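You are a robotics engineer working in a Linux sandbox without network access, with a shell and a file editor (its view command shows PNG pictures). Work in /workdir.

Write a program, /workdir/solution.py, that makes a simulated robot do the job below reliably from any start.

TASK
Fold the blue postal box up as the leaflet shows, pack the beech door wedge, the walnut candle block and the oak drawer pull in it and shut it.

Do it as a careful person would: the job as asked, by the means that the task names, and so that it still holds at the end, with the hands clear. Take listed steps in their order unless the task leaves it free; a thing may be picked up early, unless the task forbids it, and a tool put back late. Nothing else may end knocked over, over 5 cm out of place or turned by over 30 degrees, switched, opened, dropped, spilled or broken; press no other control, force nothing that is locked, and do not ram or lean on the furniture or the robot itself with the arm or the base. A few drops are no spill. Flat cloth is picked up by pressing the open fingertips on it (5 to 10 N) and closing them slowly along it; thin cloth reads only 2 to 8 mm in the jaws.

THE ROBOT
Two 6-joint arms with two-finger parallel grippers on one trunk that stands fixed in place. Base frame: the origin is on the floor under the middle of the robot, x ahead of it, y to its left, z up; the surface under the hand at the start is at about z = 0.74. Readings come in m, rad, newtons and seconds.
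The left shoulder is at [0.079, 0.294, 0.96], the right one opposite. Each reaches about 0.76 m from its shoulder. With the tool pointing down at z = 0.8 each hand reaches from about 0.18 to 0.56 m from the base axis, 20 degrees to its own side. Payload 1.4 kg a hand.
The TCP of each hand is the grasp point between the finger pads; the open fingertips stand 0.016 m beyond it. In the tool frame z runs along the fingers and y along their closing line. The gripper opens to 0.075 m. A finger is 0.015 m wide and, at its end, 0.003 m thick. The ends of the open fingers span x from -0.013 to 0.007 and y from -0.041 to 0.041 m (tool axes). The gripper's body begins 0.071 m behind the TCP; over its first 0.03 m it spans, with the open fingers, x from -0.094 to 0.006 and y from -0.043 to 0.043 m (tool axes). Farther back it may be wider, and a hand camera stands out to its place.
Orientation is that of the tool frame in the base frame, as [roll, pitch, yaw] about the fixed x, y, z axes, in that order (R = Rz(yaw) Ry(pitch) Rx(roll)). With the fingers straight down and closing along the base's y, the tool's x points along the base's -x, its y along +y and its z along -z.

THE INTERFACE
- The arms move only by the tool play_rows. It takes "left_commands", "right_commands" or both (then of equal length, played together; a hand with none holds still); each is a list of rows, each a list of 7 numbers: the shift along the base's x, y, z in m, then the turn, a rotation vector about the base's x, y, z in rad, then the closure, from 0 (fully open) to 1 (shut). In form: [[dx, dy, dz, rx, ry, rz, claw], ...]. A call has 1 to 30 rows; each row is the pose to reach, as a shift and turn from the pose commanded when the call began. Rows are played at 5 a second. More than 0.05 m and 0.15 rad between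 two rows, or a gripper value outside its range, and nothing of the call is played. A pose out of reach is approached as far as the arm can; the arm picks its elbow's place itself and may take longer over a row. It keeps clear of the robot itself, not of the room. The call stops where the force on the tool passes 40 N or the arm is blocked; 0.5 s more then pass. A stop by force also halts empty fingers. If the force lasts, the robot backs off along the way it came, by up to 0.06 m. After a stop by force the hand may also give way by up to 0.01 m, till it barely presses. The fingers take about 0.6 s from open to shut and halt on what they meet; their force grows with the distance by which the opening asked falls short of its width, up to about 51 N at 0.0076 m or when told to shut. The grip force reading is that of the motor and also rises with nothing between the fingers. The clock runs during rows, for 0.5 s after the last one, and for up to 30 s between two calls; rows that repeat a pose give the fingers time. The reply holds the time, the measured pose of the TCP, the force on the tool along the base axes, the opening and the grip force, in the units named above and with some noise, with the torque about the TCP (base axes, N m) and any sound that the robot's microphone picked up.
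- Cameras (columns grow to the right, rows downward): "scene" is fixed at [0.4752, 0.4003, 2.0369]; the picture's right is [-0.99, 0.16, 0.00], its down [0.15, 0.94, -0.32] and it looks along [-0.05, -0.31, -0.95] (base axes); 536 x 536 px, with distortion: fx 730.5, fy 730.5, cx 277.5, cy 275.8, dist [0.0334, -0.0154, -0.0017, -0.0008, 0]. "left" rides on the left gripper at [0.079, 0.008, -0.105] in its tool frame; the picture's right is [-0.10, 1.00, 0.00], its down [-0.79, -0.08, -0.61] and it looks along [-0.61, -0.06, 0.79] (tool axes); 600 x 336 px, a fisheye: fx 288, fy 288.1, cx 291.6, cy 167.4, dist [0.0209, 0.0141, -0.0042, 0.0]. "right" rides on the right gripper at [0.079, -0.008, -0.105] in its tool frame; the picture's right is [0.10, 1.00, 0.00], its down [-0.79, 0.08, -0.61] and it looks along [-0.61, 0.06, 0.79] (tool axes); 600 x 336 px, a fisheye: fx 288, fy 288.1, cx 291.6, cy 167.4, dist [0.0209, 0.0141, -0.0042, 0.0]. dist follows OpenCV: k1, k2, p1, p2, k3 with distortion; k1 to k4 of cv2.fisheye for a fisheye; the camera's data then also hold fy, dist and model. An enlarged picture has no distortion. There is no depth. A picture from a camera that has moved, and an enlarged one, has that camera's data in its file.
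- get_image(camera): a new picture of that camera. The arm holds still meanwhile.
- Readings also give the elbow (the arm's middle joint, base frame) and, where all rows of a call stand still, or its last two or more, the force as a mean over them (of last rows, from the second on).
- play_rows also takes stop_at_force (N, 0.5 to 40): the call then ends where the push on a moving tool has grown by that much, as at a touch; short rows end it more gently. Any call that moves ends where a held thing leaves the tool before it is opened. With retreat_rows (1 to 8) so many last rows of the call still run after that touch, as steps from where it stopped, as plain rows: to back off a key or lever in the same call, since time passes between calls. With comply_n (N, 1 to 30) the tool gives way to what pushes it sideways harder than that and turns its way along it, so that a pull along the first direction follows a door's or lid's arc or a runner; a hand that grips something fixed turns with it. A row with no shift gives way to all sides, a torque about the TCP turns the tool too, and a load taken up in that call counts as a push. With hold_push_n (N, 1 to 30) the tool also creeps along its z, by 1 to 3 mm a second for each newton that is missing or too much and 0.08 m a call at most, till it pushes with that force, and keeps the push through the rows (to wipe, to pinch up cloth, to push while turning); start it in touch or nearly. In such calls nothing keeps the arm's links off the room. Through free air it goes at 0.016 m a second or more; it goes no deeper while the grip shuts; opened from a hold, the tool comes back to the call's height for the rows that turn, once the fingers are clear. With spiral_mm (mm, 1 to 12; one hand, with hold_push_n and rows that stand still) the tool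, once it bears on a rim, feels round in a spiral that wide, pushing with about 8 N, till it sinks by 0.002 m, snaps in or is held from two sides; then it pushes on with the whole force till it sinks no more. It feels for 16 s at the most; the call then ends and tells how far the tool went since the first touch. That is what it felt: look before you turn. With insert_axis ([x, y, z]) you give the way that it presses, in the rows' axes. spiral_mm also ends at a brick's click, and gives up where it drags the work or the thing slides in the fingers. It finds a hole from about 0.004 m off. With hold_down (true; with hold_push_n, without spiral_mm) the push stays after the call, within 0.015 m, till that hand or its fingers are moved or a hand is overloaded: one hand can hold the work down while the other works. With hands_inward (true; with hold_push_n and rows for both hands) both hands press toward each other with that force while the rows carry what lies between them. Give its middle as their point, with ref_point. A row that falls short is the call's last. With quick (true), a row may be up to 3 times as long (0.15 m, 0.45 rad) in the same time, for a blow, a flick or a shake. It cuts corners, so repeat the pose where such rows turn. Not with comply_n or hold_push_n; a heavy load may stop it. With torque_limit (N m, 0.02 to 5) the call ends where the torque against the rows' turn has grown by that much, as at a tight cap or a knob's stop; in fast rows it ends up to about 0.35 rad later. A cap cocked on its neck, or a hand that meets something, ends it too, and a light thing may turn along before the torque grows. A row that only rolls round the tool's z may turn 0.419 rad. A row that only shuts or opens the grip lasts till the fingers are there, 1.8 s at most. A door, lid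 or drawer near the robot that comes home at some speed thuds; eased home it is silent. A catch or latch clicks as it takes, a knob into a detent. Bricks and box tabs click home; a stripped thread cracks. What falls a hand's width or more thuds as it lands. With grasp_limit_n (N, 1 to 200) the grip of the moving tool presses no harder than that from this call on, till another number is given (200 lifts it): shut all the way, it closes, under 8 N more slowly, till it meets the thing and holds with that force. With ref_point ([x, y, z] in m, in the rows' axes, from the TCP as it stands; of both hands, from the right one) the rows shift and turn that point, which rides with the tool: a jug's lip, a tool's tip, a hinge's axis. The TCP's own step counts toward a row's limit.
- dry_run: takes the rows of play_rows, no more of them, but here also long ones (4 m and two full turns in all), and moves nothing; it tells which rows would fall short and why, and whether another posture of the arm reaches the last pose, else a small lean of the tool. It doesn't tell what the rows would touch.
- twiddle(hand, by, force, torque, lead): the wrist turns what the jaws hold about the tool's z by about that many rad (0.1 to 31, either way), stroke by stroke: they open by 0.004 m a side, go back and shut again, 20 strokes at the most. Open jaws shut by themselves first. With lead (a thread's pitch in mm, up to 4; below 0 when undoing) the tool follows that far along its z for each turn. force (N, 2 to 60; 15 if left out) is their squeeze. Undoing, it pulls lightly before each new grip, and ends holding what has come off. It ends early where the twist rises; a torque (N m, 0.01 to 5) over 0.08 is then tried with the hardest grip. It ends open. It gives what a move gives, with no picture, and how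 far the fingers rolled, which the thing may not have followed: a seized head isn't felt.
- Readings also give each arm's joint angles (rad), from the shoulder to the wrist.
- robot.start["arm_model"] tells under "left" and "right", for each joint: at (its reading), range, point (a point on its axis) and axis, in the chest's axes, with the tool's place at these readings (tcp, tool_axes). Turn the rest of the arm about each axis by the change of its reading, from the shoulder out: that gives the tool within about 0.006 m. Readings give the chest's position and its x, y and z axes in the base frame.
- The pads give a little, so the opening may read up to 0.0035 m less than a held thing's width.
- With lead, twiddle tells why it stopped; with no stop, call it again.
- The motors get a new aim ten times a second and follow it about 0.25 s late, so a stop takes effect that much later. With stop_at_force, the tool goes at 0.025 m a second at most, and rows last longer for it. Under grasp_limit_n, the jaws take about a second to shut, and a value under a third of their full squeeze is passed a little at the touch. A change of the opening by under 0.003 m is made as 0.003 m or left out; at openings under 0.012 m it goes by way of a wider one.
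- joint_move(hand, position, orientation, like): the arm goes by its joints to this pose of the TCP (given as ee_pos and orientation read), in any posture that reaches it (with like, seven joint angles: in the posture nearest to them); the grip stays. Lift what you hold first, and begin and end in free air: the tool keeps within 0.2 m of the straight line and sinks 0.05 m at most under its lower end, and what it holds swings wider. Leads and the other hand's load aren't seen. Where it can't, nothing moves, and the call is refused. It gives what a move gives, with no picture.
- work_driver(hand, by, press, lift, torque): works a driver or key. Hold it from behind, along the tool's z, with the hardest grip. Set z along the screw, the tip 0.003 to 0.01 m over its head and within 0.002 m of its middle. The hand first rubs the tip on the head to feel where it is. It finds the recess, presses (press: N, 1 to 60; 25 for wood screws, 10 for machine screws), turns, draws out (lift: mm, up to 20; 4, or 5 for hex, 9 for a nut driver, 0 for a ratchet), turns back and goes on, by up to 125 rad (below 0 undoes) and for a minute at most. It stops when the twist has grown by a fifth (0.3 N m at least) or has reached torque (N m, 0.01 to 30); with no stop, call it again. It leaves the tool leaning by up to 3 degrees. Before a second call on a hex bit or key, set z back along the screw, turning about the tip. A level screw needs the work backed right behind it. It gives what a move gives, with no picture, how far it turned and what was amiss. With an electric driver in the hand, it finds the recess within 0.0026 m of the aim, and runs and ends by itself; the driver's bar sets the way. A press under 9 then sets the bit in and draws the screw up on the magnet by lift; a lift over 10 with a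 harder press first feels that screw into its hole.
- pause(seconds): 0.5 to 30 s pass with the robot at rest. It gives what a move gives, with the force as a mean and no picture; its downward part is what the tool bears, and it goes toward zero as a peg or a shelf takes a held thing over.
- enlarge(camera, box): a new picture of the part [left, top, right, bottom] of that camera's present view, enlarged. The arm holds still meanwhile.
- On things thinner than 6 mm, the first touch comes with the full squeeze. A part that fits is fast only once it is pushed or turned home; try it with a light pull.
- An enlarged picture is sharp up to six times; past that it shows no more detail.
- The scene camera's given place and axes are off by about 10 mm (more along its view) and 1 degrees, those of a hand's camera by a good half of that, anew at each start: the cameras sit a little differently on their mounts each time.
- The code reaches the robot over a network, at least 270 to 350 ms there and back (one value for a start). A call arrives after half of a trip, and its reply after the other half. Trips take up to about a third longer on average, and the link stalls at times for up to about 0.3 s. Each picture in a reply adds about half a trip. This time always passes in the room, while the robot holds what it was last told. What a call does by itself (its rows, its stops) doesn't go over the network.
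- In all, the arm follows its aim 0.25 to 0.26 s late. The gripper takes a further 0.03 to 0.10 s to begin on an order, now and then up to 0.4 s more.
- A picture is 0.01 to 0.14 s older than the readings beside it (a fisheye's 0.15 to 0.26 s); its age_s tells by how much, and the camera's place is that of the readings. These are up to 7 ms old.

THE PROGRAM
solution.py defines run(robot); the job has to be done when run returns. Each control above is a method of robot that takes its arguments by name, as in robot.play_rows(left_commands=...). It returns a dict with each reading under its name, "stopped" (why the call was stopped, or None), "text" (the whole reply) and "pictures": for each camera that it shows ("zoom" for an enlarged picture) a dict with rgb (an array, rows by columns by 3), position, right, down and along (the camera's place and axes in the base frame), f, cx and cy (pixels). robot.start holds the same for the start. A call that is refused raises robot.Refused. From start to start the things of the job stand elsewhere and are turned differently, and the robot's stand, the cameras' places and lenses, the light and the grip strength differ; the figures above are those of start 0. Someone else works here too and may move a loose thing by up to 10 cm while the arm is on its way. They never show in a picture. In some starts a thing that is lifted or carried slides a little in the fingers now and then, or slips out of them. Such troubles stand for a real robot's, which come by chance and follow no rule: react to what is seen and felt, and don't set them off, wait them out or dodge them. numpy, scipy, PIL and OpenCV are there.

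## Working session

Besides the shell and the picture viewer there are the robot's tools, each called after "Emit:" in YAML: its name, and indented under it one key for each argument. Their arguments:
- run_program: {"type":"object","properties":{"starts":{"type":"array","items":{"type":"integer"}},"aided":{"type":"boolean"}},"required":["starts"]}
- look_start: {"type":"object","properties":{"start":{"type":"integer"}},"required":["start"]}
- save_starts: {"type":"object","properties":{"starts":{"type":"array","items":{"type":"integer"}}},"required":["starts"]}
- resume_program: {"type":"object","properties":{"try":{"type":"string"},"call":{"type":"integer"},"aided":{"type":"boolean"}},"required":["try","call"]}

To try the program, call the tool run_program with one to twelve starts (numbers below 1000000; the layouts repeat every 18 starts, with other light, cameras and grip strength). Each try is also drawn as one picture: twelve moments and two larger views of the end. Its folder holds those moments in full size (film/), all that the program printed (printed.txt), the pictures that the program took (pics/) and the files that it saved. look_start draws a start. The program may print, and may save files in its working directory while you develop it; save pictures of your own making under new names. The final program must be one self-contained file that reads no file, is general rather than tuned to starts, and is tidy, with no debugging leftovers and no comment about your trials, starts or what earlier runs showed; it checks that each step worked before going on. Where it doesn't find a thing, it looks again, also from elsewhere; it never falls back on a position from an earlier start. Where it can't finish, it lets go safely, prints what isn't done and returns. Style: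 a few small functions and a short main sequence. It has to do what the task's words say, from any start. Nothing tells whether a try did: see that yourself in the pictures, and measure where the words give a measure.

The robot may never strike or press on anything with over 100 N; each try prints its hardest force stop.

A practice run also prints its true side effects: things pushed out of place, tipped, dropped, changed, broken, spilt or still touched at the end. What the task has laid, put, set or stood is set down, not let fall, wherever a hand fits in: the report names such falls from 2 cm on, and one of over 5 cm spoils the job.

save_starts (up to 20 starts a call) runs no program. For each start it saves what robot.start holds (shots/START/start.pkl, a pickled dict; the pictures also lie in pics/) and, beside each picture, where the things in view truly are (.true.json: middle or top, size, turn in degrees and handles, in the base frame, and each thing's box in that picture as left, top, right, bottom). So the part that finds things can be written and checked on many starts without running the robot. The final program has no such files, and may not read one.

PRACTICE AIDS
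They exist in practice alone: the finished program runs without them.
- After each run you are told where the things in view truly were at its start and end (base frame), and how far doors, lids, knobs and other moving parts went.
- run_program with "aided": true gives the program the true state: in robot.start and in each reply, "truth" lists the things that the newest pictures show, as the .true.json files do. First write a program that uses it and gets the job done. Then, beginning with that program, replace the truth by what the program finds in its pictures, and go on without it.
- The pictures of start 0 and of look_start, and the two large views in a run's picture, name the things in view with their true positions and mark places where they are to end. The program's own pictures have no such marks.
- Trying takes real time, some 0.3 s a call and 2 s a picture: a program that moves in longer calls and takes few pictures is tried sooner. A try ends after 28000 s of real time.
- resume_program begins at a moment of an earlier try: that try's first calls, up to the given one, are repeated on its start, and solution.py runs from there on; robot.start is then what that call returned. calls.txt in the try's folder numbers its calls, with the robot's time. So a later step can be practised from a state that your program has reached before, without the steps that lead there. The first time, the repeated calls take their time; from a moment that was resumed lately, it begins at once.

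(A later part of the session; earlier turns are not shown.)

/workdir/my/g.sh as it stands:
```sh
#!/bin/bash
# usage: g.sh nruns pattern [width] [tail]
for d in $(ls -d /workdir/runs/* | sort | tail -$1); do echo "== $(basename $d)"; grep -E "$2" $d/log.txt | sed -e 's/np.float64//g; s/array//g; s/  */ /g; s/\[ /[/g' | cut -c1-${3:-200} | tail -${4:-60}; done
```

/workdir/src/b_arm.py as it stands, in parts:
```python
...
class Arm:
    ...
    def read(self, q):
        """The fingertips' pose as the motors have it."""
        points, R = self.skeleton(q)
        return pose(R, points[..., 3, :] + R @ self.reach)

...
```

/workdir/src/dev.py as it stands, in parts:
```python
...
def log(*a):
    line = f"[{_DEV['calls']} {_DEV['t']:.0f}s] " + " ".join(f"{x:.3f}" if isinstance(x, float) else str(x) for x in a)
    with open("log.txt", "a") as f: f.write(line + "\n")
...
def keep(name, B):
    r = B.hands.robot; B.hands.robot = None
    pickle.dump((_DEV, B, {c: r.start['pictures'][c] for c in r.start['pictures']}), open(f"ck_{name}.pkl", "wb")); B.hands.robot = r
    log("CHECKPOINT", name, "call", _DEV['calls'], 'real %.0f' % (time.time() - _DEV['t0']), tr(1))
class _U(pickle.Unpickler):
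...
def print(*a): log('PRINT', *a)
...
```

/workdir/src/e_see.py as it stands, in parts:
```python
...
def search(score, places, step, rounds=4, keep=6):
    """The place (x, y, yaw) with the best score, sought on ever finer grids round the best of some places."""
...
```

Emit:
run_program:
  starts: [0,1,2,3,4,7,9,12]
  aided: true

```text
start 0: the program ran to its end; ended at 1216 s after 562 calls; force stops 3, the hardest at 40 N; side effects: none; picture: runs/056_start0/film.png
truly, at the start (base frame, m): blue postal box middle [0.325, -0.053, 0.741], turned 152.0 degrees; beech door wedge middle [0.636, 0.159, 0.754], turned 133.0 degrees; blue postal box inside top [0.324, -0.055, 0.743], turned 152.0 degrees; walnut candle block middle [0.519, 0.24, 0.754], turned -7.0 degrees; oak drawer pull middle [0.597, -0.02, 0.754], turned 164.0 degrees; blue postal box inner wall middle [0.401, 0.093, 0.741], turned to -0.0 degrees (shut 90.0, open 0.0); blue postal box right front ear middle [0.275, 0.094, 0.741], turned to -0.0 degrees (shut 90.0, open 0.0); blue postal box back wall middle [0.275, -0.148, 0.741], turned to -0.0 degrees (shut 90.0, open 0.0); blue postal box wall top middle [0.388, 0.067, 0.741], turned to -0.0 degrees (shut 90.0, open 0.0); blue postal box right back ear middle [0.176, -0.096, 0.741], turned to 0.0 degrees (shut 90.0, open 0.0); blue postal box right side middle [0.226, -0.001, 0.741], turned to -0.0 degrees (shut 90.0, open 0.0); blue postal box front wall middle [0.375, 0.042, 0.741], turned to -0.0 degrees (shut 90.0, open 0.0); blue postal box left back ear middle [0.375, -0.2, 0.741], turned to 0.0 degrees (shut 90.0, open 0.0); blue postal box lid middle [0.228, -0.239, 0.741], turned to 0.0 degrees (shut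 90.0, open 0.0); blue postal box left side middle [0.424, -0.105, 0.741], turned to 0.0 degrees (shut 90.0, open 0.0); blue postal box right lid wing middle [0.136, -0.195, 0.741], turned to 0.0 degrees (shut 90.0, open 0.0)
truly, at the end (base frame, m): blue postal box middle [0.407, 0.021, 0.741], turned 179.0 degrees; blue postal box inside top [0.407, 0.019, 0.743], turned 179.0 degrees; box leaflet middle [0.636, -0.313, 0.873], turned -141.0 degrees
truly, parts that move: blue postal box inner wall turns from 90 (shut) to 0 (open) degrees: -0 at the start, -0.3 to 108.7 on the way, 98.4 at the end; blue postal box right front ear turns from 90 (shut) to 0 (open) degrees: -0 at the start, -3.6 to 163.8 on the way, 89.6 at the end; blue postal box back wall turns from 90 (shut) to 0 (open) degrees: -0 at the start, -0.8 to 90.7 on the way, 87.7 at the end; blue postal box wall top turns from 90 (shut) to 0 (open) degrees: -0 at the start, -0.1 to 96.7 on the way, 80.7 at the end; blue postal box right back ear turns from 90 (shut) to 0 (open) degrees: 0 at the start, -3.6 to 163.8 on the way, 89.5 at the end; blue postal box right side turns from 90 (shut) to 0 (open) degrees: -0 at the start, -0 to 136.3 on the way, 89.7 at the end; blue postal box front wall turns from 90 (shut) to 0 (open) degrees: -0 at the start, -0.2 to 95.6 on the way, 89.5 at the end; blue postal box left back ear turns from 90 (shut) to 0 (open) degrees: 0 at the start, -5.5 to 165.8 on the way, 89.7 at the end

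start 1: the program ran to its end; ended at 1249 s after 530 calls; force stops 3, the hardest at 40 N; side effects: candle block on the floor; picture: runs/056_start1/film.png
truly, at the start (base frame, m): blue postal box middle [0.38, -0.143, 0.741], turned 101.0 degrees; beech door wedge middle [0.633, 0.01, 0.754], turned -156.0 degrees; blue postal box inside top [0.378, -0.143, 0.743], turned 101.0 degrees; walnut candle block middle [0.5, 0.126, 0.754], turned -155.0 degrees; oak drawer pull middle [0.536, 0.276, 0.754], turned -110.0 degrees; blue postal box back wall middle [0.275, -0.163, 0.741], turned to -0.0 degrees (shut 90.0, open 0.0); blue postal box right back ear middle [0.255, -0.053, 0.741], turned to 0.0 degrees (shut 90.0, open 0.0); blue postal box right side middle [0.359, -0.033, 0.741], turned to 0.0 degrees (shut 90.0, open 0.0); blue postal box lid middle [0.174, -0.181, 0.741], turned to 0.0 degrees (shut 90.0, open 0.0); blue postal box right lid wing middle [0.152, -0.082, 0.741], turned to 0.0 degrees (shut 90.0, open 0.0); blue postal box left back ear middle [0.295, -0.273, 0.741], turned to 0.0 degrees (shut 90.0, open 0.0); blue postal box left side middle [0.4, -0.253, 0.741], turned to 0.0 degrees (shut 90.0, open 0.0); blue postal box front wall middle [0.485, -0.124, 0.741], turned to -0.0 degrees (shut 90.0, open 0.0); blue postal box right front ear middle [0.465, -0.013, 0.741], turned to -0.0 degrees (shut 90.0, open 0.0); blue postal box wall top middle [0.514, -0.118, 0.741], turned to -0.0 degrees (shut 90.0, open 0.0); blue postal box left lid wing middle [0.19, -0.282, 0.741], turned to 0.0 degrees (shut 90.0, open 0.0)
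truly, at the end (base frame, m): blue postal box middle [0.364, 0.003, 0.741], turned 162.0 degrees; beech door wedge middle [0.321, 0.024, 0.785], turned -106.0 degrees; blue postal box inside top [0.364, 0.001, 0.743], turned 162.0 degrees; oak drawer pull middle [0.318, 0.026, 0.757], turned 72.0 degrees; blue postal box left lid wing middle [0.381, -0.201, 0.819], turned to 98.2 degrees (shut 90.0, open 0.0); blue postal box lid flap middle [0.281, -0.251, 0.855], turned to 51.0 degrees (shut 90.0, open 0.0); blue postal box lid middle [0.304, -0.182, 0.8], turned to -1.5 degrees (shut 90.0, open 0.0); blue postal box left back ear middle [0.396, -0.089, 0.768], turned to 91.8 degrees (shut 90.0, open 0.0); blue postal box left side middle [0.447, -0.024, 0.767], turned to 88.7 degrees (shut 90.0, open 0.0); blue postal box back wall middle [0.332, -0.096, 0.754], turned to 28.2 degrees (shut 90.0, open 0.0); blue postal box right lid wing middle [0.229, -0.152, 0.819], turned to 95.0 degrees (shut 90.0, open 0.0); box leaflet middle [0.698, -0.24, 0.873], turned -129.0 degrees; blue postal box right back ear middle [0.285, -0.051, 0.768], turned to 93.8 degrees (shut 90.0, open 0.0); blue postal box wall top middle [0.389, 0.078, 0.793], turned to 80.5 degrees (shut 90.0, open 0.0); blue postal box inner wall middle [0.387, 0.074, 0.768], turned to 98.6 degrees (shut 90.0, open 0.0); blue postal box front wall middle [0.39, 0.081, 0.767], turned to 89.5 degrees (shut 90.0, open 0.0)
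truly, parts that move: blue postal box back wall turns from 90 (shut) to 0 (open) degrees: -0 at the start, -0.7 to 90.6 on the way, 28.2 at the end; blue postal box right back ear turns from 90 (shut) to 0 (open) degrees: 0 at the start, -4.3 to 161.3 on the way, 93.8 at the end; blue postal box right side turns from 90 (shut) to 0 (open) degrees: 0 at the start, 0 to 136.7 on the way, 88.7 at the end; blue postal box lid turns from 90 (shut) to 0 (open) degrees: 0 at the start, -1.5 to 10.7 on the way, -1.5 at the end; blue postal box right lid wing turns from 90 (shut) to 0 (open) degrees: 0 at the start, 0 to 159.6 on the way, 95 at the end; blue postal box left back ear turns from 90 (shut) to 0 (open) degrees: 0 at the start, -8.4 to 158 on the way, 91.8 at the end; blue postal box left side turns from 90 (shut) to 0 (open) degrees: 0 at the start, 0 to 138.7 on the way, 88.7 at the end; blue postal box front wall turns from 90 (shut) to 0 (open) degrees: -0 at the start, -0.1 to 92 on the way, 89.5 at the end

start 2: the program ran to its end; ended at 1785 s after 706 calls; force stops 0; side effects: none; picture: runs/056_start2/film.png
truly, at the start (base frame, m): blue postal box middle [0.459, -0.03, 0.741], turned 140.0 degrees; beech door wedge middle [0.726, -0.023, 0.754], turned -10.0 degrees; blue postal box inside top [0.458, -0.031, 0.743], turned 140.0 degrees; walnut candle block middle [0.742, 0.121, 0.754], turned -53.0 degrees; oak drawer pull middle [0.644, 0.191, 0.754], turned -111.0 degrees; blue postal box lid middle [0.323, -0.189, 0.741], turned to 0.0 degrees (shut 90.0, open 0.0); blue postal box back wall middle [0.389, -0.111, 0.741], turned to -0.0 degrees (shut 90.0, open 0.0); blue postal box left lid wing middle [0.398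, -0.257, 0.741], turned to 0.0 degrees (shut 90.0, open 0.0); blue postal box left back ear middle [0.475, -0.184, 0.741], turned to 0.0 degrees (shut 90.0, open 0.0); blue postal box right lid wing middle [0.244, -0.126, 0.741], turned to 0.0 degrees (shut 90.0, open 0.0); blue postal box right back ear middle [0.304, -0.038, 0.741], turned to 0.0 degrees (shut 90.0, open 0.0); blue postal box lid flap middle [0.26, -0.263, 0.741], turned to 0.0 degrees (shut 90.0, open 0.0); blue postal box right side middle [0.373, 0.043, 0.741], turned to 0.0 degrees (shut 90.0, open 0.0); blue postal box left side middle [0.544, -0.102, 0.741], turned to 0.0 degrees (shut 90.0, open 0.0); blue postal box right front ear middle [0.443, 0.125, 0.741], turned to -0.0 degrees (shut 90.0, open 0.0); blue postal box front wall middle [0.528, 0.052, 0.741], turned to -0.0 degrees (shut 90.0, open 0.0)
truly, at the end (base frame, m): blue postal box middle [0.395, -0.028, 0.742], turned 175.0 degrees; beech door wedge middle [0.726, -0.023, 0.754], turned -10.0 degrees; blue postal box inside top [0.394, -0.03, 0.743], turned 175.0 degrees; walnut candle block middle [0.742, 0.121, 0.754], turned -53.0 degrees; oak drawer pull middle [0.644, 0.191, 0.754], turned -111.0 degrees; blue postal box back wall middle [0.385, -0.135, 0.741], turned to -0.0 degrees (shut 90.0, open 0.0); blue postal box left front ear middle [0.501, 0.07, 0.765], turned to -1.0 degrees (shut 90.0, open 0.0); blue postal box right back ear middle [0.326, -0.1, 0.771], turned to 92.6 degrees (shut 90.0, open 0.0); blue postal box left back ear middle [0.459, -0.112, 0.777], turned to 90.2 degrees (shut 90.0, open 0.0); blue postal box front wall middle [0.404, 0.079, 0.742], turned to -0.0 degrees (shut 90.0, open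 0.0); blue postal box left side middle [0.491, -0.037, 0.765], turned to 65.5 degrees (shut 90.0, open 0.0); blue postal box lid middle [0.377, -0.237, 0.741], turned to 0.0 degrees (shut 90.0, open 0.0); blue postal box wall top middle [0.406, 0.107, 0.742], turned to 0.1 degrees (shut 90.0, open 0.0); blue postal box right front ear middle [0.34, 0.053, 0.771], turned to 93.2 degrees (shut 90.0, open 0.0); blue postal box inner wall middle [0.409, 0.136, 0.742], turned to -0.1 degrees (shut 90.0, open 0.0); blue postal box right lid wing middle [0.275, -0.231, 0.742], turned to 0.2 degrees (shut 90.0, open 0.0)
truly, parts that move: blue postal box lid turns from 90 (shut) to 0 (open) degrees: 0 at the start, -0.3 to 1 on the way, 0 at the end; blue postal box back wall turns from 90 (shut) to 0 (open) degrees: -0 at the start, -1.3 to 0.5 on the way, -0 at the end; blue postal box left lid wing turns from 90 (shut) to 0 (open) degrees: 0 at the start, 0 to 0.2 on the way, 0.2 at the end; blue postal box left back ear turns from 90 (shut) to 0 (open) degrees: 0 at the start, -5.4 to 156.2 on the way, 90.2 at the end; blue postal box right lid wing turns from 90 (shut) to 0 (open) degrees: 0 at the start, 0 to 0.2 on the way, 0.2 at the end; blue postal box right back ear turns from 90 (shut) to 0 (open) degrees: 0 at the start, -8.3 to 160.2 on the way, 92.6 at the end; blue postal box lid flap turns from 90 (shut) to 0 (open) degrees: 0 at the start, 0 to 0.2 on the way, 0.1 at the end; blue postal box right side turns from 90 (shut) to 0 (open) degrees: 0 at the start, 0 to 138.6 on the way, 82.1 at the end

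start 3: the program ran to its end; ended at 700 s after 290 calls; force stops 1, the hardest at 40 N; side effects: none; picture: runs/056_start3/film.png
truly, at the start (base frame, m): blue postal box middle [0.441, -0.014, 0.741], turned 124.0 degrees; beech door wedge middle [0.748, 0.218, 0.754], turned 150.0 degrees; blue postal box inside top [0.44, -0.015, 0.743], turned 124.0 degrees; walnut candle block middle [0.643, 0.159, 0.754], turned 165.0 degrees; oak drawer pull middle [0.536, 0.213, 0.754], turned -47.0 degrees; blue postal box back wall middle [0.352, -0.074, 0.741], turned to -0.0 degrees (shut 90.0, open 0.0); blue postal box lid middle [0.268, -0.131, 0.741], turned to 0.0 degrees (shut 90.0, open 0.0); blue postal box right back ear middle [0.29, 0.019, 0.741], turned to 0.0 degrees (shut 90.0, open 0.0); blue postal box right lid wing middle [0.208, -0.048, 0.741], turned to 0.0 degrees (shut 90.0, open 0.0); blue postal box left back ear middle [0.415, -0.166, 0.741], turned to 0.0 degrees (shut 90.0, open 0.0); blue postal box left lid wing middle [0.322, -0.217, 0.741], turned to 0.0 degrees (shut 90.0, open 0.0); blue postal box lid flap middle [0.187, -0.185, 0.741], turned to 0.0 degrees (shut 90.0, open 0.0); blue postal box right side middle [0.378, 0.079, 0.741], turned to 0.0 degrees (shut 90.0, open 0.0); blue postal box left side middle [0.504, -0.107, 0.741], turned to 0.0 degrees (shut 90.0, open 0.0); blue postal box right front ear middle [0.468, 0.139, 0.741], turned to -0.0 degrees (shut 90.0, open 0.0); blue postal box front wall middle [0.53, 0.046, 0.741], turned to -0.0 degrees (shut 90.0, open 0.0)
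truly, at the end (base frame, m): blue postal box middle [0.389, -0.032, 0.741], turned -170.0 degrees; beech door wedge middle [0.748, 0.218, 0.754], turned 150.0 degrees; blue postal box inside top [0.39, -0.034, 0.743], turned -170.0 degrees; walnut candle block middle [0.643, 0.159, 0.754], turned 165.0 degrees; oak drawer pull middle [0.536, 0.213, 0.754], turned -47.0 degrees; blue postal box right back ear middle [0.342, -0.119, 0.771], turned to 91.2 degrees (shut 90.0, open 0.0); blue postal box right side middle [0.301, -0.048, 0.767], turned to 82.1 degrees (shut 90.0, open 0.0); blue postal box back wall middle [0.408, -0.138, 0.742], turned to 0.0 degrees (shut 90.0, open 0.0); blue postal box left back ear middle [0.471, -0.096, 0.776], turned to 91.5 degrees (shut 90.0, open 0.0); blue postal box inner wall middle [0.362, 0.123, 0.771], turned to 0.4 degrees (shut 90.0, open 0.0); blue postal box left side middle [0.484, -0.015, 0.765], turned to 67.5 degrees (shut 90.0, open 0.0); blue postal box right front ear middle [0.316, 0.034, 0.771], turned to 91.4 degrees (shut 90.0, open 0.0); blue postal box wall top middle [0.366, 0.1, 0.755], turned to 19.8 degrees (shut 90.0, open 0.0); blue postal box left front ear middle [0.444, 0.058, 0.776], turned to 88.4 degrees (shut 90.0, open 0.0); blue postal box front wall middle [0.371, 0.073, 0.747], turned to 13.3 degrees (shut 90.0, open 0.0); blue postal box lid middle [0.425, -0.238, 0.742], turned to -0.0 degrees (shut 90.0, open 0.0)
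truly, parts that move: blue postal box back wall turns from 90 (shut) to 0 (open) degrees: -0 at the start, -0.8 to 2.3 on the way, 0 at the end; blue postal box lid turns from 90 (shut) to 0 (open) degrees: 0 at the start, -0.3 to 0.4 on the way, -0 at the end; blue postal box right back ear turns from 90 (shut) to 0 (open) degrees: 0 at the start, -5.9 to 162 on the way, 91.2 at the end; blue postal box right lid wing turns from 90 (shut) to 0 (open) degrees: 0 at the start, 0 to 0.1 on the way, 0.1 at the end; blue postal box left back ear turns from 90 (shut) to 0 (open) degrees: 0 at the start, -12.2 to 157.4 on the way, 91.5 at the end; blue postal box left lid wing turns from 90 (shut) to 0 (open) degrees: 0 at the start, 0 to 0.2 on the way, 0.1 at the end; blue postal box lid flap turns from 90 (shut) to 0 (open) degrees: 0 at the start, 0 to 0.2 on the way, 0.1 at the end; blue postal box right side turns from 90 (shut) to 0 (open) degrees: 0 at the start, 0 to 137.5 on the way, 82.1 at the end

start 4: the program ran to its end; ended at 2164 s after 856 calls; force stops 1, the hardest at 40 N; side effects: none; picture: runs/056_start4/film.png
truly, at the start (base frame, m): blue postal box middle [0.365, 0.217, 0.741], turned -168.0 degrees; beech door wedge middle [0.561, 0.518, 0.754], turned -9.0 degrees; blue postal box inside top [0.365, 0.215, 0.743], turned -168.0 degrees; walnut candle block middle [0.432, 0.48, 0.754], turned -143.0 degrees; oak drawer pull middle [0.32, 0.482, 0.754], turned -32.0 degrees; blue postal box right back ear middle [0.278, 0.088, 0.741], turned to 0.0 degrees (shut 90.0, open 0.0); blue postal box right lid wing middle [0.311, -0.013, 0.741], turned to 0.0 degrees (shut 90.0, open 0.0); blue postal box lid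 middle [0.41, 0.012, 0.741], turned to 0.0 degrees (shut 90.0, open 0.0); blue postal box back wall middle [0.388, 0.112, 0.741], turned to -0.0 degrees (shut 90.0, open 0.0); blue postal box right side middle [0.255, 0.193, 0.741], turned to -0.0 degrees (shut 90.0, open 0.0); blue postal box lid flap middle [0.43, -0.083, 0.741], turned to 0.0 degrees (shut 90.0, open 0.0); blue postal box inner wall middle [0.33, 0.377, 0.741], turned to -0.0 degrees (shut 90.0, open 0.0); blue postal box left lid wing middle [0.51, 0.031, 0.741], turned to 0.0 degrees (shut 90.0, open 0.0); blue postal box left back ear middle [0.497, 0.136, 0.741], turned to 0.0 degrees (shut 90.0, open 0.0); blue postal box right front ear middle [0.233, 0.298, 0.741], turned to -0.0 degrees (shut 90.0, open 0.0); blue postal box wall top middle [0.336, 0.35, 0.741], turned to -0.0 degrees (shut 90.0, open 0.0)
truly, at the end (base frame, m): blue postal box middle [0.398, 0.044, 0.742], turned -170.0 degrees; beech door wedge middle [0.561, 0.518, 0.754], turned -9.0 degrees; blue postal box inside top [0.398, 0.042, 0.743], turned -170.0 degrees; walnut candle block middle [0.432, 0.48, 0.754], turned -143.0 degrees; oak drawer pull middle [0.32, 0.482, 0.754], turned -32.0 degrees; blue postal box back wall middle [0.416, -0.062, 0.742], turned to -0.0 degrees (shut 90.0, open 0.0); blue postal box left front ear middle [0.471, 0.166, 0.766], turned to -1.4 degrees (shut 90.0, open 0.0); blue postal box front wall middle [0.379, 0.149, 0.742], turned to -0.0 degrees (shut 90.0, open 0.0); blue postal box right back ear middle [0.326, -0.077, 0.766], turned to -0.1 degrees (shut 90.0, open 0.0); blue postal box left side middle [0.489, 0.06, 0.766], turned to 75.6 degrees (shut 90.0, open 0.0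); blue postal box wall top middle [0.374, 0.178, 0.741], turned to 0.0 degrees (shut 90.0, open 0.0); blue postal box lid middle [0.434, -0.162, 0.741], turned to 0.0 degrees (shut 90.0, open 0.0); blue postal box left back ear middle [0.512, -0.044, 0.765], turned to -9.1 degrees (shut 90.0, open 0.0); blue postal box inner wall middle [0.369, 0.206, 0.742], turned to 0.0 degrees (shut 90.0, open 0.0); blue postal box right front ear middle [0.288, 0.134, 0.766], turned to 0.0 degrees (shut 90.0, open 0.0); blue postal box right lid wing middle [0.335, -0.183, 0.742], turned to 0.2 degrees (shut 90.0, open 0.0)
truly, parts that move: blue postal box right back ear turns from 90 (shut) to 0 (open) degrees: 0 at the start, -0.1 to 0.6 on the way, -0.1 at the end; blue postal box right lid wing turns from 90 (shut) to 0 (open) degrees: 0 at the start, 0 to 0.2 on the way, 0.2 at the end; blue postal box lid turns from 90 (shut) to 0 (open) degrees: 0 at the start, -0.5 to 0.1 on the way, 0 at the end; blue postal box back wall turns from 90 (shut) to 0 (open) degrees: -0 at the start, -1.6 to 0.4 on the way, -0 at the end; blue postal box right side turns from 90 (shut) to 0 (open) degrees: -0 at the start, -0 to 132.4 on the way, 77.8 at the end; blue postal box lid flap turns from 90 (shut) to 0 (open) degrees: 0 at the start, 0 to 0 on the way, -0 at the end; blue postal box inner wall turns from 90 (shut) to 0 (open) degrees: -0 at the start, -0.1 to 0.3 on the way, 0 at the end; blue postal box left lid wing turns from 90 (shut) to 0 (open) degrees: 0 at the start, 0 to 0.6 on the way, 0.2 at the end

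start 7: the program ran to its end; ended at 563 s after 248 calls; force stops 0; side effects: none; picture: runs/056_start7/film.png
truly, at the start (base frame, m): blue postal box middle [0.405, -0.182, 0.741], turned 156.0 degrees; beech door wedge middle [0.664, -0.032, 0.754], turned -19.0 degrees; blue postal box inside top [0.404, -0.184, 0.743], turned 156.0 degrees; walnut candle block middle [0.533, 0.073, 0.754], turned -71.0 degrees; oak drawer pull middle [0.362, 0.104, 0.754], turned -23.0 degrees; blue postal box back wall middle [0.361, -0.28, 0.741], turned to -0.0 degrees (shut 90.0, open 0.0); blue postal box right back ear middle [0.259, -0.234, 0.741], turned to 0.0 degrees (shut 90.0, open 0.0); blue postal box right side middle [0.303, -0.136, 0.741], turned to -0.0 degrees (shut 90.0, open 0.0); blue postal box lid middle [0.319, -0.373, 0.741], turned to -0.0 degrees (shut 90.0, open 0.0); blue postal box right lid wing middle [0.225, -0.334, 0.741], turned to 0.0 degrees (shut 90.0, open 0.0); blue postal box left back ear middle [0.463, -0.326, 0.741], turned to 0.0 degrees (shut 90.0, open 0.0); blue postal box left side middle [0.507, -0.229, 0.741], turned to -0.0 degrees (shut 90.0, open 0.0); blue postal box front wall middle [0.449, -0.085, 0.741], turned to -0.0 degrees (shut 90.0, open 0.0); blue postal box right front ear middle [0.347, -0.038, 0.741], turned to -0.0 degrees (shut 90.0, open 0.0); blue postal box left lid wing middle [0.41, -0.418, 0.741], turned to 0.0 degrees (shut 90.0, open 0.0); blue postal box wall top middle [0.461, -0.058, 0.741], turned to -0.0 degrees (shut 90.0, open 0.0)
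truly, at the end (base frame, m): blue postal box middle [0.438, -0.177, 0.741], turned -169.0 degrees; beech door wedge middle [0.664, -0.032, 0.754], turned -19.0 degrees; blue postal box inside top [0.439, -0.179, 0.743], turned -169.0 degrees; walnut candle block middle [0.533, 0.073, 0.754], turned -71.0 degrees; oak drawer pull middle [0.362, 0.104, 0.754], turned -23.0 degrees; blue postal box right back ear middle [0.392, -0.264, 0.771], turned to 93.8 degrees (shut 90.0, open 0.0); blue postal box left back ear middle [0.514, -0.24, 0.771], turned to 93.2 degrees (shut 90.0, open 0.0); blue postal box right side middle [0.35, -0.194, 0.767], turned to 81.2 degrees (shut 90.0, open 0.0); blue postal box back wall middle [0.459, -0.282, 0.742], turned to 0.0 degrees (shut 90.0, open 0.0); blue postal box left side middle [0.527, -0.159, 0.767], turned to 81.2 degrees (shut 90.0, open 0.0); blue postal box inner wall middle [0.408, -0.02, 0.764], turned to 1.1 degrees (shut 90.0, open 0.0); blue postal box right front ear middle [0.363, -0.113, 0.771], turned to 92.4 degrees (shut 90.0, open 0.0); blue postal box wall top middle [0.413, -0.044, 0.75], turned to 22.4 degrees (shut 90.0, open 0.0); blue postal box left front ear middle [0.484, -0.089, 0.771], turned to 92.1 degrees (shut 90.0, open 0.0); blue postal box front wall middle [0.418, -0.072, 0.745], turned to 7.4 degrees (shut 90.0, open 0.0); blue postal box lid middle [0.479, -0.382, 0.742], turned to -0.1 degrees (shut 90.0, open 0.0)
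truly, parts that move: blue postal box back wall turns from 90 (shut) to 0 (open) degrees: -0 at the start, -0.5 to 0.7 on the way, 0 at the end; blue postal box right back ear turns from 90 (shut) to 0 (open) degrees: 0 at the start, -3.4 to 162.1 on the way, 93.8 at the end; blue postal box right side turns from 90 (shut) to 0 (open) degrees: -0 at the start, -0 to 136.2 on the way, 81.2 at the end; blue postal box lid turns from 90 (shut) to 0 (open) degrees: -0 at the start, -0.2 to 0.2 on the way, -0.1 at the end; blue postal box right lid wing turns from 90 (shut) to 0 (open) degrees: 0 at the start, 0 to 0 on the way, 0 at the end; blue postal box left back ear turns from 90 (shut) to 0 (open) degrees: 0 at the start, -4.3 to 160.3 on the way, 93.2 at the end; blue postal box left side turns from 90 (shut) to 0 (open) degrees: -0 at the start, -0.1 to 136.7 on the way, 81.2 at the end; blue postal box front wall turns from 90 (shut) to 0 (open) degrees: -0 at the start, -2.7 to 32.1 on the way, 7.4 at the end

start 9: the program ran to its end; ended at 308 s after 120 calls; force stops 0; side effects: none; picture: runs/056_start9/film.png
truly, at the start (base frame, m): blue postal box middle [0.363, -0.183, 0.741], turned -146.0 degrees; beech door wedge middle [0.443, 0.173, 0.754], turned 166.0 degrees; blue postal box inside top [0.364, -0.185, 0.743], turned -146.0 degrees; walnut candle block middle [0.563, -0.005, 0.754], turned -55.0 degrees; oak drawer pull middle [0.343, 0.07, 0.754], turned -169.0 degrees; blue postal box right side middle [0.271, -0.247, 0.741], turned to -0.0 degrees (shut 90.0, open 0.0); blue postal box back wall middle [0.424, -0.272, 0.741], turned to -0.0 degrees (shut 90.0, open 0.0); blue postal box front wall middle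 [0.303, -0.095, 0.741], turned to -0.0 degrees (shut 90.0, open 0.0); blue postal box right back ear middle [0.331, -0.335, 0.741], turned to 0.0 degrees (shut 90.0, open 0.0); blue postal box right front ear middle [0.21, -0.158, 0.741], turned to -0.0 degrees (shut 90.0, open 0.0); blue postal box left front ear middle [0.395, -0.031, 0.741], turned to -0.0 degrees (shut 90.0, open 0.0); blue postal box inner wall middle [0.27, -0.047, 0.741], turned to -0.0 degrees (shut 90.0, open 0.0); blue postal box wall top middle [0.286, -0.071, 0.741], turned to -0.0 degrees (shut 90.0, open 0.0); blue postal box left side middle [0.456, -0.12, 0.741], turned to 0.0 degrees (shut 90.0, open 0.0); blue postal box left back ear middle [0.516, -0.208, 0.741], turned to 0.0 degrees (shut 90.0, open 0.0); blue postal box lid middle [0.482, -0.356, 0.741], turned to 0.0 degrees (shut 90.0, open 0.0)
truly, at the end (base frame, m): blue postal box middle [0.313, -0.194, 0.741], turned -146.0 degrees; beech door wedge middle [0.443, 0.173, 0.754], turned 166.0 degrees; blue postal box inside top [0.314, -0.196, 0.743], turned -146.0 degrees; walnut candle block middle [0.563, -0.005, 0.754], turned -55.0 degrees; oak drawer pull middle [0.343, 0.07, 0.754], turned -169.0 degrees; blue postal box right back ear middle [0.298, -0.334, 0.767], turned to -0.6 degrees (shut 90.0, open 0.0); blue postal box right lid wing middle [0.35, -0.427, 0.742], turned to 0.0 degrees (shut 90.0, open 0.0); blue postal box right side middle [0.238, -0.246, 0.767], turned to 80.0 degrees (shut 90.0, open 0.0); blue postal box lid middle [0.432, -0.367, 0.742], turned to -0.0 degrees (shut 90.0, open 0.0); blue postal box back wall middle [0.374, -0.283, 0.742], turned to 0.0 degrees (shut 90.0, open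 0.0); blue postal box lid flap middle [0.487, -0.447, 0.742], turned to 0.0 degrees (shut 90.0, open 0.0); blue postal box left back ear middle [0.454, -0.227, 0.765], turned to -1.4 degrees (shut 90.0, open 0.0); blue postal box left lid wing middle [0.517, -0.312, 0.742], turned to 0.1 degrees (shut 90.0, open 0.0); blue postal box right front ear middle [0.177, -0.157, 0.767], turned to -0.6 degrees (shut 90.0, open 0.0); blue postal box left side middle [0.393, -0.14, 0.765], turned to 67.5 degrees (shut 90.0, open 0.0); blue postal box front wall middle [0.253, -0.106, 0.742], turned to 0.4 degrees (shut 90.0, open 0.0)
truly, parts that move: blue postal box right side turns from 90 (shut) to 0 (open) degrees: -0 at the start, -0 to 136.8 on the way, 80 at the end; blue postal box back wall turns from 90 (shut) to 0 (open) degrees: -0 at the start, -0 to 0.3 on the way, 0 at the end; blue postal box front wall turns from 90 (shut) to 0 (open) degrees: -0 at the start, -0 to 0.8 on the way, 0.4 at the end; blue postal box right back ear turns from 90 (shut) to 0 (open) degrees: 0 at the start, -4.6 to 0.1 on the way, -0.6 at the end; blue postal box right front ear turns from 90 (shut) to 0 (open) degrees: -0 at the start, -4.7 to -0 on the way, -0.6 at the end; blue postal box left front ear turns from 90 (shut) to 0 (open) degrees: -0 at the start, -7.3 to 0.4 on the way, -0.1 at the end; blue postal box inner wall turns from 90 (shut) to 0 (open) degrees: -0 at the start, -0.1 to -0 on the way, -0.1 at the end; blue postal box wall top turns from 90 (shut) to 0 (open) degrees: -0 at the start, -0.2 to -0 on the way, -0.2 at the end

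start 12: the program ran to its end; ended at 639 s after 273 calls; force stops 2, the hardest at 40 N; side effects: none; picture: runs/056_start12/film.png
truly, at the start (base frame, m): blue postal box middle [0.518, -0.247, 0.741], turned 163.0 degrees; beech door wedge middle [0.759, -0.153, 0.754], turned 9.0 degrees; blue postal box inside top [0.518, -0.249, 0.743], turned 163.0 degrees; walnut candle block middle [0.694, -0.04, 0.754], turned -117.0 degrees; oak drawer pull middle [0.542, 0.056, 0.754], turned -92.0 degrees; blue postal box right side middle [0.411, -0.214, 0.741], turned to 0.0 degrees (shut 90.0, open 0.0); blue postal box right back ear middle [0.379, -0.316, 0.741], turned to 0.0 degrees (shut 90.0, open 0.0); blue postal box right front ear middle [0.443, -0.111, 0.741], turned to -0.0 degrees (shut 90.0, open 0.0); blue postal box right lid wing middle [0.358, -0.42, 0.741], turned to 0.0 degrees (shut 90.0, open 0.0); blue postal box back wall middle [0.486, -0.35, 0.741], turned to -0.0 degrees (shut 90.0, open 0.0); blue postal box front wall middle [0.55, -0.145, 0.741], turned to -0.0 degrees (shut 90.0, open 0.0); blue postal box wall top middle [0.559, -0.117, 0.741], turned to -0.0 degrees (shut 90.0, open 0.0); blue postal box lid middle [0.456, -0.447, 0.741], turned to 0.0 degrees (shut 90.0, open 0.0); blue postal box inner wall middle [0.567, -0.09, 0.741], turned to -0.0 degrees (shut 90.0, open 0.0); blue postal box left side middle [0.625, -0.281, 0.741], turned to 0.0 degrees (shut 90.0, open 0.0); blue postal box left back ear middle [0.593, -0.383, 0.741], turned to 0.0 degrees (shut 90.0, open 0.0)
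truly, at the end (base frame, m): blue postal box middle [0.443, -0.151, 0.741], turned -172.0 degrees; beech door wedge middle [0.759, -0.153, 0.754], turned 9.0 degrees; blue postal box inside top [0.444, -0.153, 0.743], turned -172.0 degrees; walnut candle block middle [0.694, -0.04, 0.754], turned -117.0 degrees; oak drawer pull middle [0.543, 0.064, 0.754], turned -94.0 degrees; blue postal box right back ear middle [0.392, -0.237, 0.772], turned to 91.3 degrees (shut 90.0, open 0.0); blue postal box right side middle [0.353, -0.164, 0.767], turned to 79.6 degrees (shut 90.0, open 0.0); blue postal box back wall middle [0.458, -0.258, 0.742], turned to 0.1 degrees (shut 90.0, open 0.0); blue postal box left back ear middle [0.516, -0.219, 0.771], turned to 92.5 degrees (shut 90.0, open 0.0); blue postal box right front ear middle [0.371, -0.083, 0.772], turned to 91.3 degrees (shut 90.0, open 0.0); blue postal box inner wall middle [0.421, 0.005, 0.77], turned to 0.3 degrees (shut 90.0, open 0.0); blue postal box wall top middle [0.425, -0.018, 0.755], turned to 19.1 degrees (shut 90.0, open 0.0); blue postal box left side middle [0.533, -0.139, 0.767], turned to 80.4 degrees (shut 90.0, open 0.0); blue postal box left front ear middle [0.494, -0.067, 0.772], turned to 93.3 degrees (shut 90.0, open 0.0); blue postal box front wall middle [0.429, -0.046, 0.747], turned to 13.1 degrees (shut 90.0, open 0.0); blue postal box lid middle [0.473, -0.359, 0.742], turned to -0.1 degrees (shut 90.0, open 0.0)
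truly, parts that move: blue postal box right side turns from 90 (shut) to 0 (open) degrees: 0 at the start, 0 to 134.5 on the way, 79.6 at the end; blue postal box right back ear turns from 90 (shut) to 0 (open) degrees: 0 at the start, -0.5 to 163.9 on the way, 91.3 at the end; blue postal box right front ear turns from 90 (shut) to 0 (open) degrees: -0 at the start, -0.8 to 163 on the way, 91.3 at the end; blue postal box right lid wing turns from 90 (shut) to 0 (open) degrees: 0 at the start, 0 to 0.4 on the way, 0.3 at the end; blue postal box back wall turns from 90 (shut) to 0 (open) degrees: -0 at the start, -0.9 to 0.3 on the way, 0.1 at the end; blue postal box front wall turns from 90 (shut) to 0 (open) degrees: -0 at the start, -0.1 to 31.9 on the way, 13.1 at the end; blue postal box wall top turns from 90 (shut) to 0 (open) degrees: -0 at the start, -0.1 to 43.4 on the way, 19.1 at the end; blue postal box lid turns from 90 (shut) to 0 (open) degrees: 0 at the start, -0.2 to 0.1 on the way, -0.1 at the end
```

```bash
cd /workdir; my/g.sh 8 'PRINT|CHECKPOINT|FAILED|DONE|Error|fit |LOOK' 130 16 | sed -e 's/CHECKPOINT/CK/; s/\(CK [0-9] call [0-9]* real [0-9]*\).*/\1/'
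```

```text
== 056_start0
[455 1004s] PRINT the back wall doesn't come up
[470 1036s] LOOK share 0.63 0.2s moved 4 err -0.3 0.3 0.2 front:-10 | lid=0
[476 1053s] LOOK share 0.70 0.2s moved 2 err 0.2 -1.3 0.5 front:-9 frontE-:-5 | 
[476 1053s] CK 6 call 476 real 1528
[477 1053s] refit oak [0. 0. 0.] [0.76]
[480 1060s] refit oak [5.25 1.5 0. ] [0.87 0.21]
[494 1084s] refit oak [-0.751 -14.248 2.985] [0.48]
[495 1084s] refit beech [0. -0.75 0. ] [0.83]
[498 1092s] refit beech [0.75 0. 0. ] [0.53 0.54]
[511 1114s] refit beech [-2.25 0.004 -0. ] [0.38]
[514 1120s] refit walnut [0. 0. 0.] [0.9]
[517 1125s] refit walnut [0. 3. -2.985] [0.87 0.19]
[530 1148s] refit walnut [-7.497 2.251 1.492] [0.74]
[530 1148s] CK 7 call 530 real 1676
[556 1202s] CK 8 call 556 real 1778
[562 1215s] DONE front=90? rim=81? inner=98? back=88? lid=95? flap=85? side+=90? wing+=93? backE+=90? frontE+=90? side-=90? wing-=
== 056_start1
[450 1052s] refit oak [0.75 0. 0. ] [0.46]
[453 1064s] refit oak [0. -1.5 -1.492] [0.23 0.45]
[457 1075s] refit oak [-8.249 21.751 5.969] [0.17]
[462 1090s] refit oak [0.75 -0.75 -1.493] [0.73 0.51]
[469 1100s] LOOK share 0.53 0.1s moved 105 err 1.1 1.3 -0.1 wing-:+8 | back=28 lid=-2 box=(364, 3, 162.0, 0)
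[476 1112s] refit oak [0.749 4.495 -0. ] [0.27]
[484 1136s] refit oak [13.5 -8.25 -19.399] [0.16 0.45]
[484 1136s] PRINT a hand can't reach
[490 1150s] refit oak [0.75 -0.75 -1.492] [0.46]
[493 1161s] refit oak [0. 0. 0.] [0.08 0.5 ]
[497 1171s] refit oak [3.754 12.75 -22.384] [0.19]
[505 1188s] refit oak [8.25 -9. -22.384] [0.12 0.49]
[511 1199s] LOOK share 0.52 0.1s moved 3 err 3.9 2.2 -0.6 front:-8 backE-:+5 | 
[518 1212s] refit oak [4.499 -10.505 1.492] [0.21]
[530 1248s] PRINT the oak piece isn't to be seen
[530 1248s] FAILED packing the three pieces
== 056_start12
[38 78s] fit 108.427 155 [0.518 -0.242 2.843] 46.351 [107 133 134 135 136 137 138 153]
[43 78s] CK 0 call 43 real 130
[121 307s] CK 1 call 121 real 449
[199 492s] CK 2 call 199 real 723
[209 511s] LOOK share 0.64 0.1s moved 2 err -2.8 1.2 0.0 front:+11 rim:-20 | 
[219 529s] PRINT the front wall doesn't stay up
[237 566s] PRINT the front wall doesn't stay up
[255 602s] LOOK share 0.66 0.2s moved 8 err -6.8 2.6 -0.2 | 
[255 602s] PRINT the front wall doesn't stay up
[273 638s] PRINT the front wall doesn't stay up
[273 638s] FAILED folding the front wall up
== 056_start2
[38 75s] fit 49.798 155 [0.46 -0.028 2.43 ] 12.704 [107 151]
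[43 75s] CK 0 call 43 real 127
[95 223s] CK 1 call 95 real 341
[259 636s] PRINT a panel doesn't stay up
[408 1017s] PRINT a panel doesn't stay up
[557 1400s] PRINT a panel doesn't stay up
[706 1784s] PRINT a panel doesn't stay up
[706 1784s] FAILED folding the ears in
== 056_start3
[39 78s] fit 42.539 155 [0.438 -0.017 2.156] 10.872 [107 151]
[44 78s] CK 0 call 44 real 124
[136 374s] CK 1 call 136 real 528
[148 405s] LOOK share 0.73 0.2s moved 2 err -1.4 -0.5 0.1 frontE+:-93 | 
[204 534s] CK 2 call 204 real 760
[214 553s] LOOK share 0.47 0.1s moved 1 err -0.7 0.8 0.2 front:+10 rim:-20 backE+:+4 backE-:+3 | 
[230 582s] PRINT the front wall doesn't stay up
[254 628s] PRINT the front wall doesn't stay up
[272 663s] PRINT the front wall doesn't stay up
[290 698s] PRINT the front wall doesn't stay up
[290 698s] FAILED folding the front wall up
== 056_start4
[769 1937s] LOOK share 0.46 0.1s moved 9 err -8.0 7.4 -0.3 | 
[778 1964s] LOOK share 0.67 0.2s moved 7 err -0.6 -6.3 -0.2 | 
[782 1970s] LOOK share 0.32 0.1s moved 16 err -13.0 7.7 -0.9 | 
[791 1998s] LOOK share 0.67 0.3s moved 7 err -1.0 -6.3 -0.2 | 
[795 2004s] LOOK share 0.31 0.1s moved 16 err -12.6 7.8 -1.0 side-:+3 | 
[804 2031s] LOOK share 0.68 0.2s moved 7 err -0.9 -6.5 -0.2 | 
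[808 2037s] LOOK share 0.45 0.1s moved 8 err -6.6 7.1 -0.2 | 
[817 2064s] LOOK share 0.67 0.2s moved 7 err -0.5 -6.6 -0.2 | 
[821 2070s] LOOK share 0.31 0.1s moved 16 err -12.3 7.7 -1.0 side-:+3 | 
[830 2097s] LOOK share 0.67 0.2s moved 7 err -0.6 -6.5 -0.2 | 
[834 2102s] LOOK share 0.46 0.1s moved 10 err -8.6 7.4 -0.3 | 
[843 2130s] LOOK share 0.68 0.2s moved 7 err -1.3 -6.7 -0.2 | 
[847 2135s] LOOK share 0.46 0.1s moved 9 err -0.8 8.7 -0.2 | 
[856 2163s] LOOK share 0.67 0.2s moved 7 err -0.9 -6.2 -0.2 | 
[856 2163s] PRINT a panel doesn't stay up
[856 2163s] FAILED folding the ears in
== 056_start7
[38 76s] fit 44.429 155 [0.403 -0.185 2.708] 8.626 [107 153]
[43 76s] CK 0 call 43 real 129
[99 234s] LOOK share 0.72 0.3s moved 5 err 5.5 2.7 0.1 | 
[100 237s] CK 1 call 100 real 348
[168 404s] CK 2 call 168 real 583
[184 436s] LOOK share 0.63 0.1s moved 1 err 0.6 -0.3 -0.1 front:+9 rim:-22 | 
[194 454s] PRINT the front wall doesn't stay up
[212 490s] PRINT the front wall doesn't stay up
[230 526s] PRINT the front wall doesn't stay up
[248 562s] PRINT the front wall doesn't stay up
[248 562s] FAILED folding the front wall up
== 056_start9
[37 76s] fit 45.143 155 [0.358 -0.186 -2.555] 10.107 [107 151]
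[42 76s] CK 0 call 42 real 128
[112 295s] PRINT the hands have no room
[116 302s] PRINT the hands have no room
[118 305s] PRINT the hands have no room
[120 308s] PRINT the hands have no room
[120 308s] FAILED folding the side walls up
```

```bash
cd /workdir; cat > my/nipstat.py <<'E'
import re,sys,glob,numpy as np
rows=[]
for d in sorted(glob.glob('/workdir/runs/%s_*'%sys.argv[1])):
    L=open(d+'/log.txt').read().split('\n'); st={}; cur=None
    for l in L:
        for k,v in re.findall(r'([a-zA-Z+\-]+)=(-?\d+)\b',l): st[k]=int(v)
        m=re.search(r'box=\((-?\d+), (-?\d+), (-?[\d.]+)',l)
        if m: st['box']=np.array([float(x) for x in m.groups()])
        m=re.search(r'NIP (\S+) (-?\d+) (\d+) (\d+) toward (\S+) far (\S+) pitch (\S+)',l)
        if m: cur=dict(s=d.split('start')[1],name=m[1],rest=int(m[2]),G=int(m[3]),inw=int(m[4]),tow=float(m[5]),far=float(m[6]),pitch=m[7],b0=st['box'].copy(),ang=[],w=[],drag=[],stop=0); continue
        if cur and 'TEXT' in l and 'stopped' in l: cur['stop']=1
        if cur and '  at ' in l:
            cur['ang'].append(st.get(cur['name'],0)); cur['w'].append(int(re.search(r' w(\d+)',l)[1]))
            v=0 if cur['name'][:4]=='side' else 225 if cur['name'][:4]=='wing' else 300
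            P=lambda b:b[:2]+v*np.array([-np.sin(np.radians(b[2])),np.cos(np.radians(b[2]))])
            y=np.radians(cur['b0'][2]); u=np.array([np.cos(y),np.sin(y)]); inw={'+':-u,'-':u,'p':np.array([u[1],-u[0]])}[cur['name'][-1]]
            cur['drag'].append(int(round((P(st['box'])-P(cur['b0']))@inw)))
        if cur and re.search('look share|LOOK',l): rows.append(cur); cur=None
sel=eval('lambda r:'+(sys.argv[2] if len(sys.argv)>2 else 'True'))
for r in sorted(filter(sel,rows),key=lambda r:(r['name'][:4],r['G'],r['inw'])):
    print(r['s'],r['name'],r['rest'],'G%d i%d t%+.1f f%.2f p%s'%(r['G'],r['inw'],r['tow'],r['far'],r['pitch']),'a',*r['ang'],'w',*r['w'][:-1],'d',*r['drag'],'STOP'*r['stop'])
E
python3 my/nipstat.py 056 "r['rest']<4"
```

```text
1 flap 1 G15 i6 t-0.0 f0.36 p0 a 1 29 9 w 68 66 d -2 -2 -2 
0 flap -1 G18 i2 t-0.1 f0.33 p0 a 1 29 9 w 68 64 d -3 -3 -3 
0 side+ 1 G12 i2 t-0.5 f0.34 p0 a 1 1 1 w 75 57 d 0 -2 2 
0 side+ 1 G12 i2 t-0.6 f0.37 p0 a 1 1 1 w 75 57 d 0 0 0 
0 side+ 2 G12 i2 t-0.6 f0.37 p0 a 1 1 1 w 74 57 d 0 0 3 
1 side+ 0 G12 i2 t+0.5 f0.40 p0 a 0 25 7 w 66 64 d -2 -2 -1 
4 side- 0 G12 i2 t+1.0 f0.38 p30 a 1 28 8 w 71 66 d -1 -1 -1 
4 side+ -2 G12 i2 t-0.5 f0.35 p0 a 1 6 6 w 64 53 d -2 0 0 
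0 side+ -1 G12 i4 t-0.5 f0.35 p0 a 0 1 1 w 75 58 d 0 -2 -3 
0 side+ 2 G12 i4 t-0.6 f0.37 p0 a 1 1 1 w 75 56 d 0 -1 2 
9 side- 0 G12 i4 t+1.0 f0.41 p30 a 1 26 7 w 69 67 d -2 -2 -2 
0 side+ 1 G12 i6 t-0.5 f0.35 p0 a 1 1 1 w 74 57 d 0 4 5 
0 side+ 1 G12 i6 t-0.6 f0.37 p0 a 1 27 8 w 65 63 d -1 -1 -1 
7 side- 0 G12 i6 t+0.9 f0.42 p15 a 1 27 8 w 70 67 d -2 -2 -1 
2 side- 0 G15 i2 t+0.5 f0.48 p0 a 0 26 7 w 68 66 d -2 -2 -2 
3 side+ 1 G15 i2 t-0.9 f0.39 p30 a 0 24 6 w 64 62 d 0 0 -1 
7 side- 0 G15 i2 t+0.9 f0.41 p15 a 0 0 0 w 62 51 d 0 0 0 
0 side- 0 G15 i4 t+0.5 f0.39 p0 a 1 28 8 w 72 70 d -1 -1 -1 
0 side+ 1 G15 i4 t-0.5 f0.33 p0 a 0 0 0 w 74 59 d 0 -3 -4 
9 side+ 0 G15 i4 t-0.9 f0.23 p30 a 0 26 8 w 68 66 d -3 -3 -3 
12 side- 0 G15 i6 t+0.9 f0.44 p15 a 1 27 8 w 70 67 d -1 0 2 
12 side+ 0 G18 i2 t-0.8 f0.39 p-30 a 0 24 6 w 62 58 d -1 -1 -2 
7 side+ 0 G18 i2 t-0.5 f0.33 p0 a 0 25 6 w 65 60 d -2 -2 -2 
0 side+ 0 G18 i4 t-0.6 f0.36 p0 a 1 1 1 w 75 58 d 0 -3 -3 
2 side+ 0 G18 i4 t-0.1 f0.43 p0 a 0 28 9 w 70 60 d -3 -3 -3 
3 side- 0 G18 i4 t+0.1 f0.44 p0 a 0 25 7 w 68 59 d -1 0 0 
0 side+ 0 G18 i6 t-0.5 f0.35 p0 a 1 1 1 w 75 57 d 0 -3 -3 
0 side+ 1 G18 i6 t-0.5 f0.35 p0 a 1 1 1 w 74 57 d 0 -2 -3 
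0 side+ 0 G18 i6 t-0.5 f0.35 p0 a 1 1 1 w 75 57 d 0 -3 -3 
0 side+ 2 G18 i6 t-0.6 f0.37 p0 a 1 1 1 w 75 57 d 0 -3 -5 
1 side- 0 G18 i6 t+0.0 f0.35 p0 a 0 27 8 w 68 66 d -2 -2 -2 
0 wing+ 1 G12 i4 t-0.9 f0.26 p15 a 1 26 7 w 64 62 d -2 -2 -6 
0 wing- -1 G12 i6 t+0.8 f0.34 p15 a 1 27 8 w 70 68 d -1 -1 -1 
1 wing+ 1 G12 i6 t-0.9 f0.28 p15 a 1 25 7 w 64 62 d 0 0 -1 
1 wing- 1 G15 i2 t+1.0 f0.45 p30 a 1 6 6 w 71 58 d -1 -1 -1 
```

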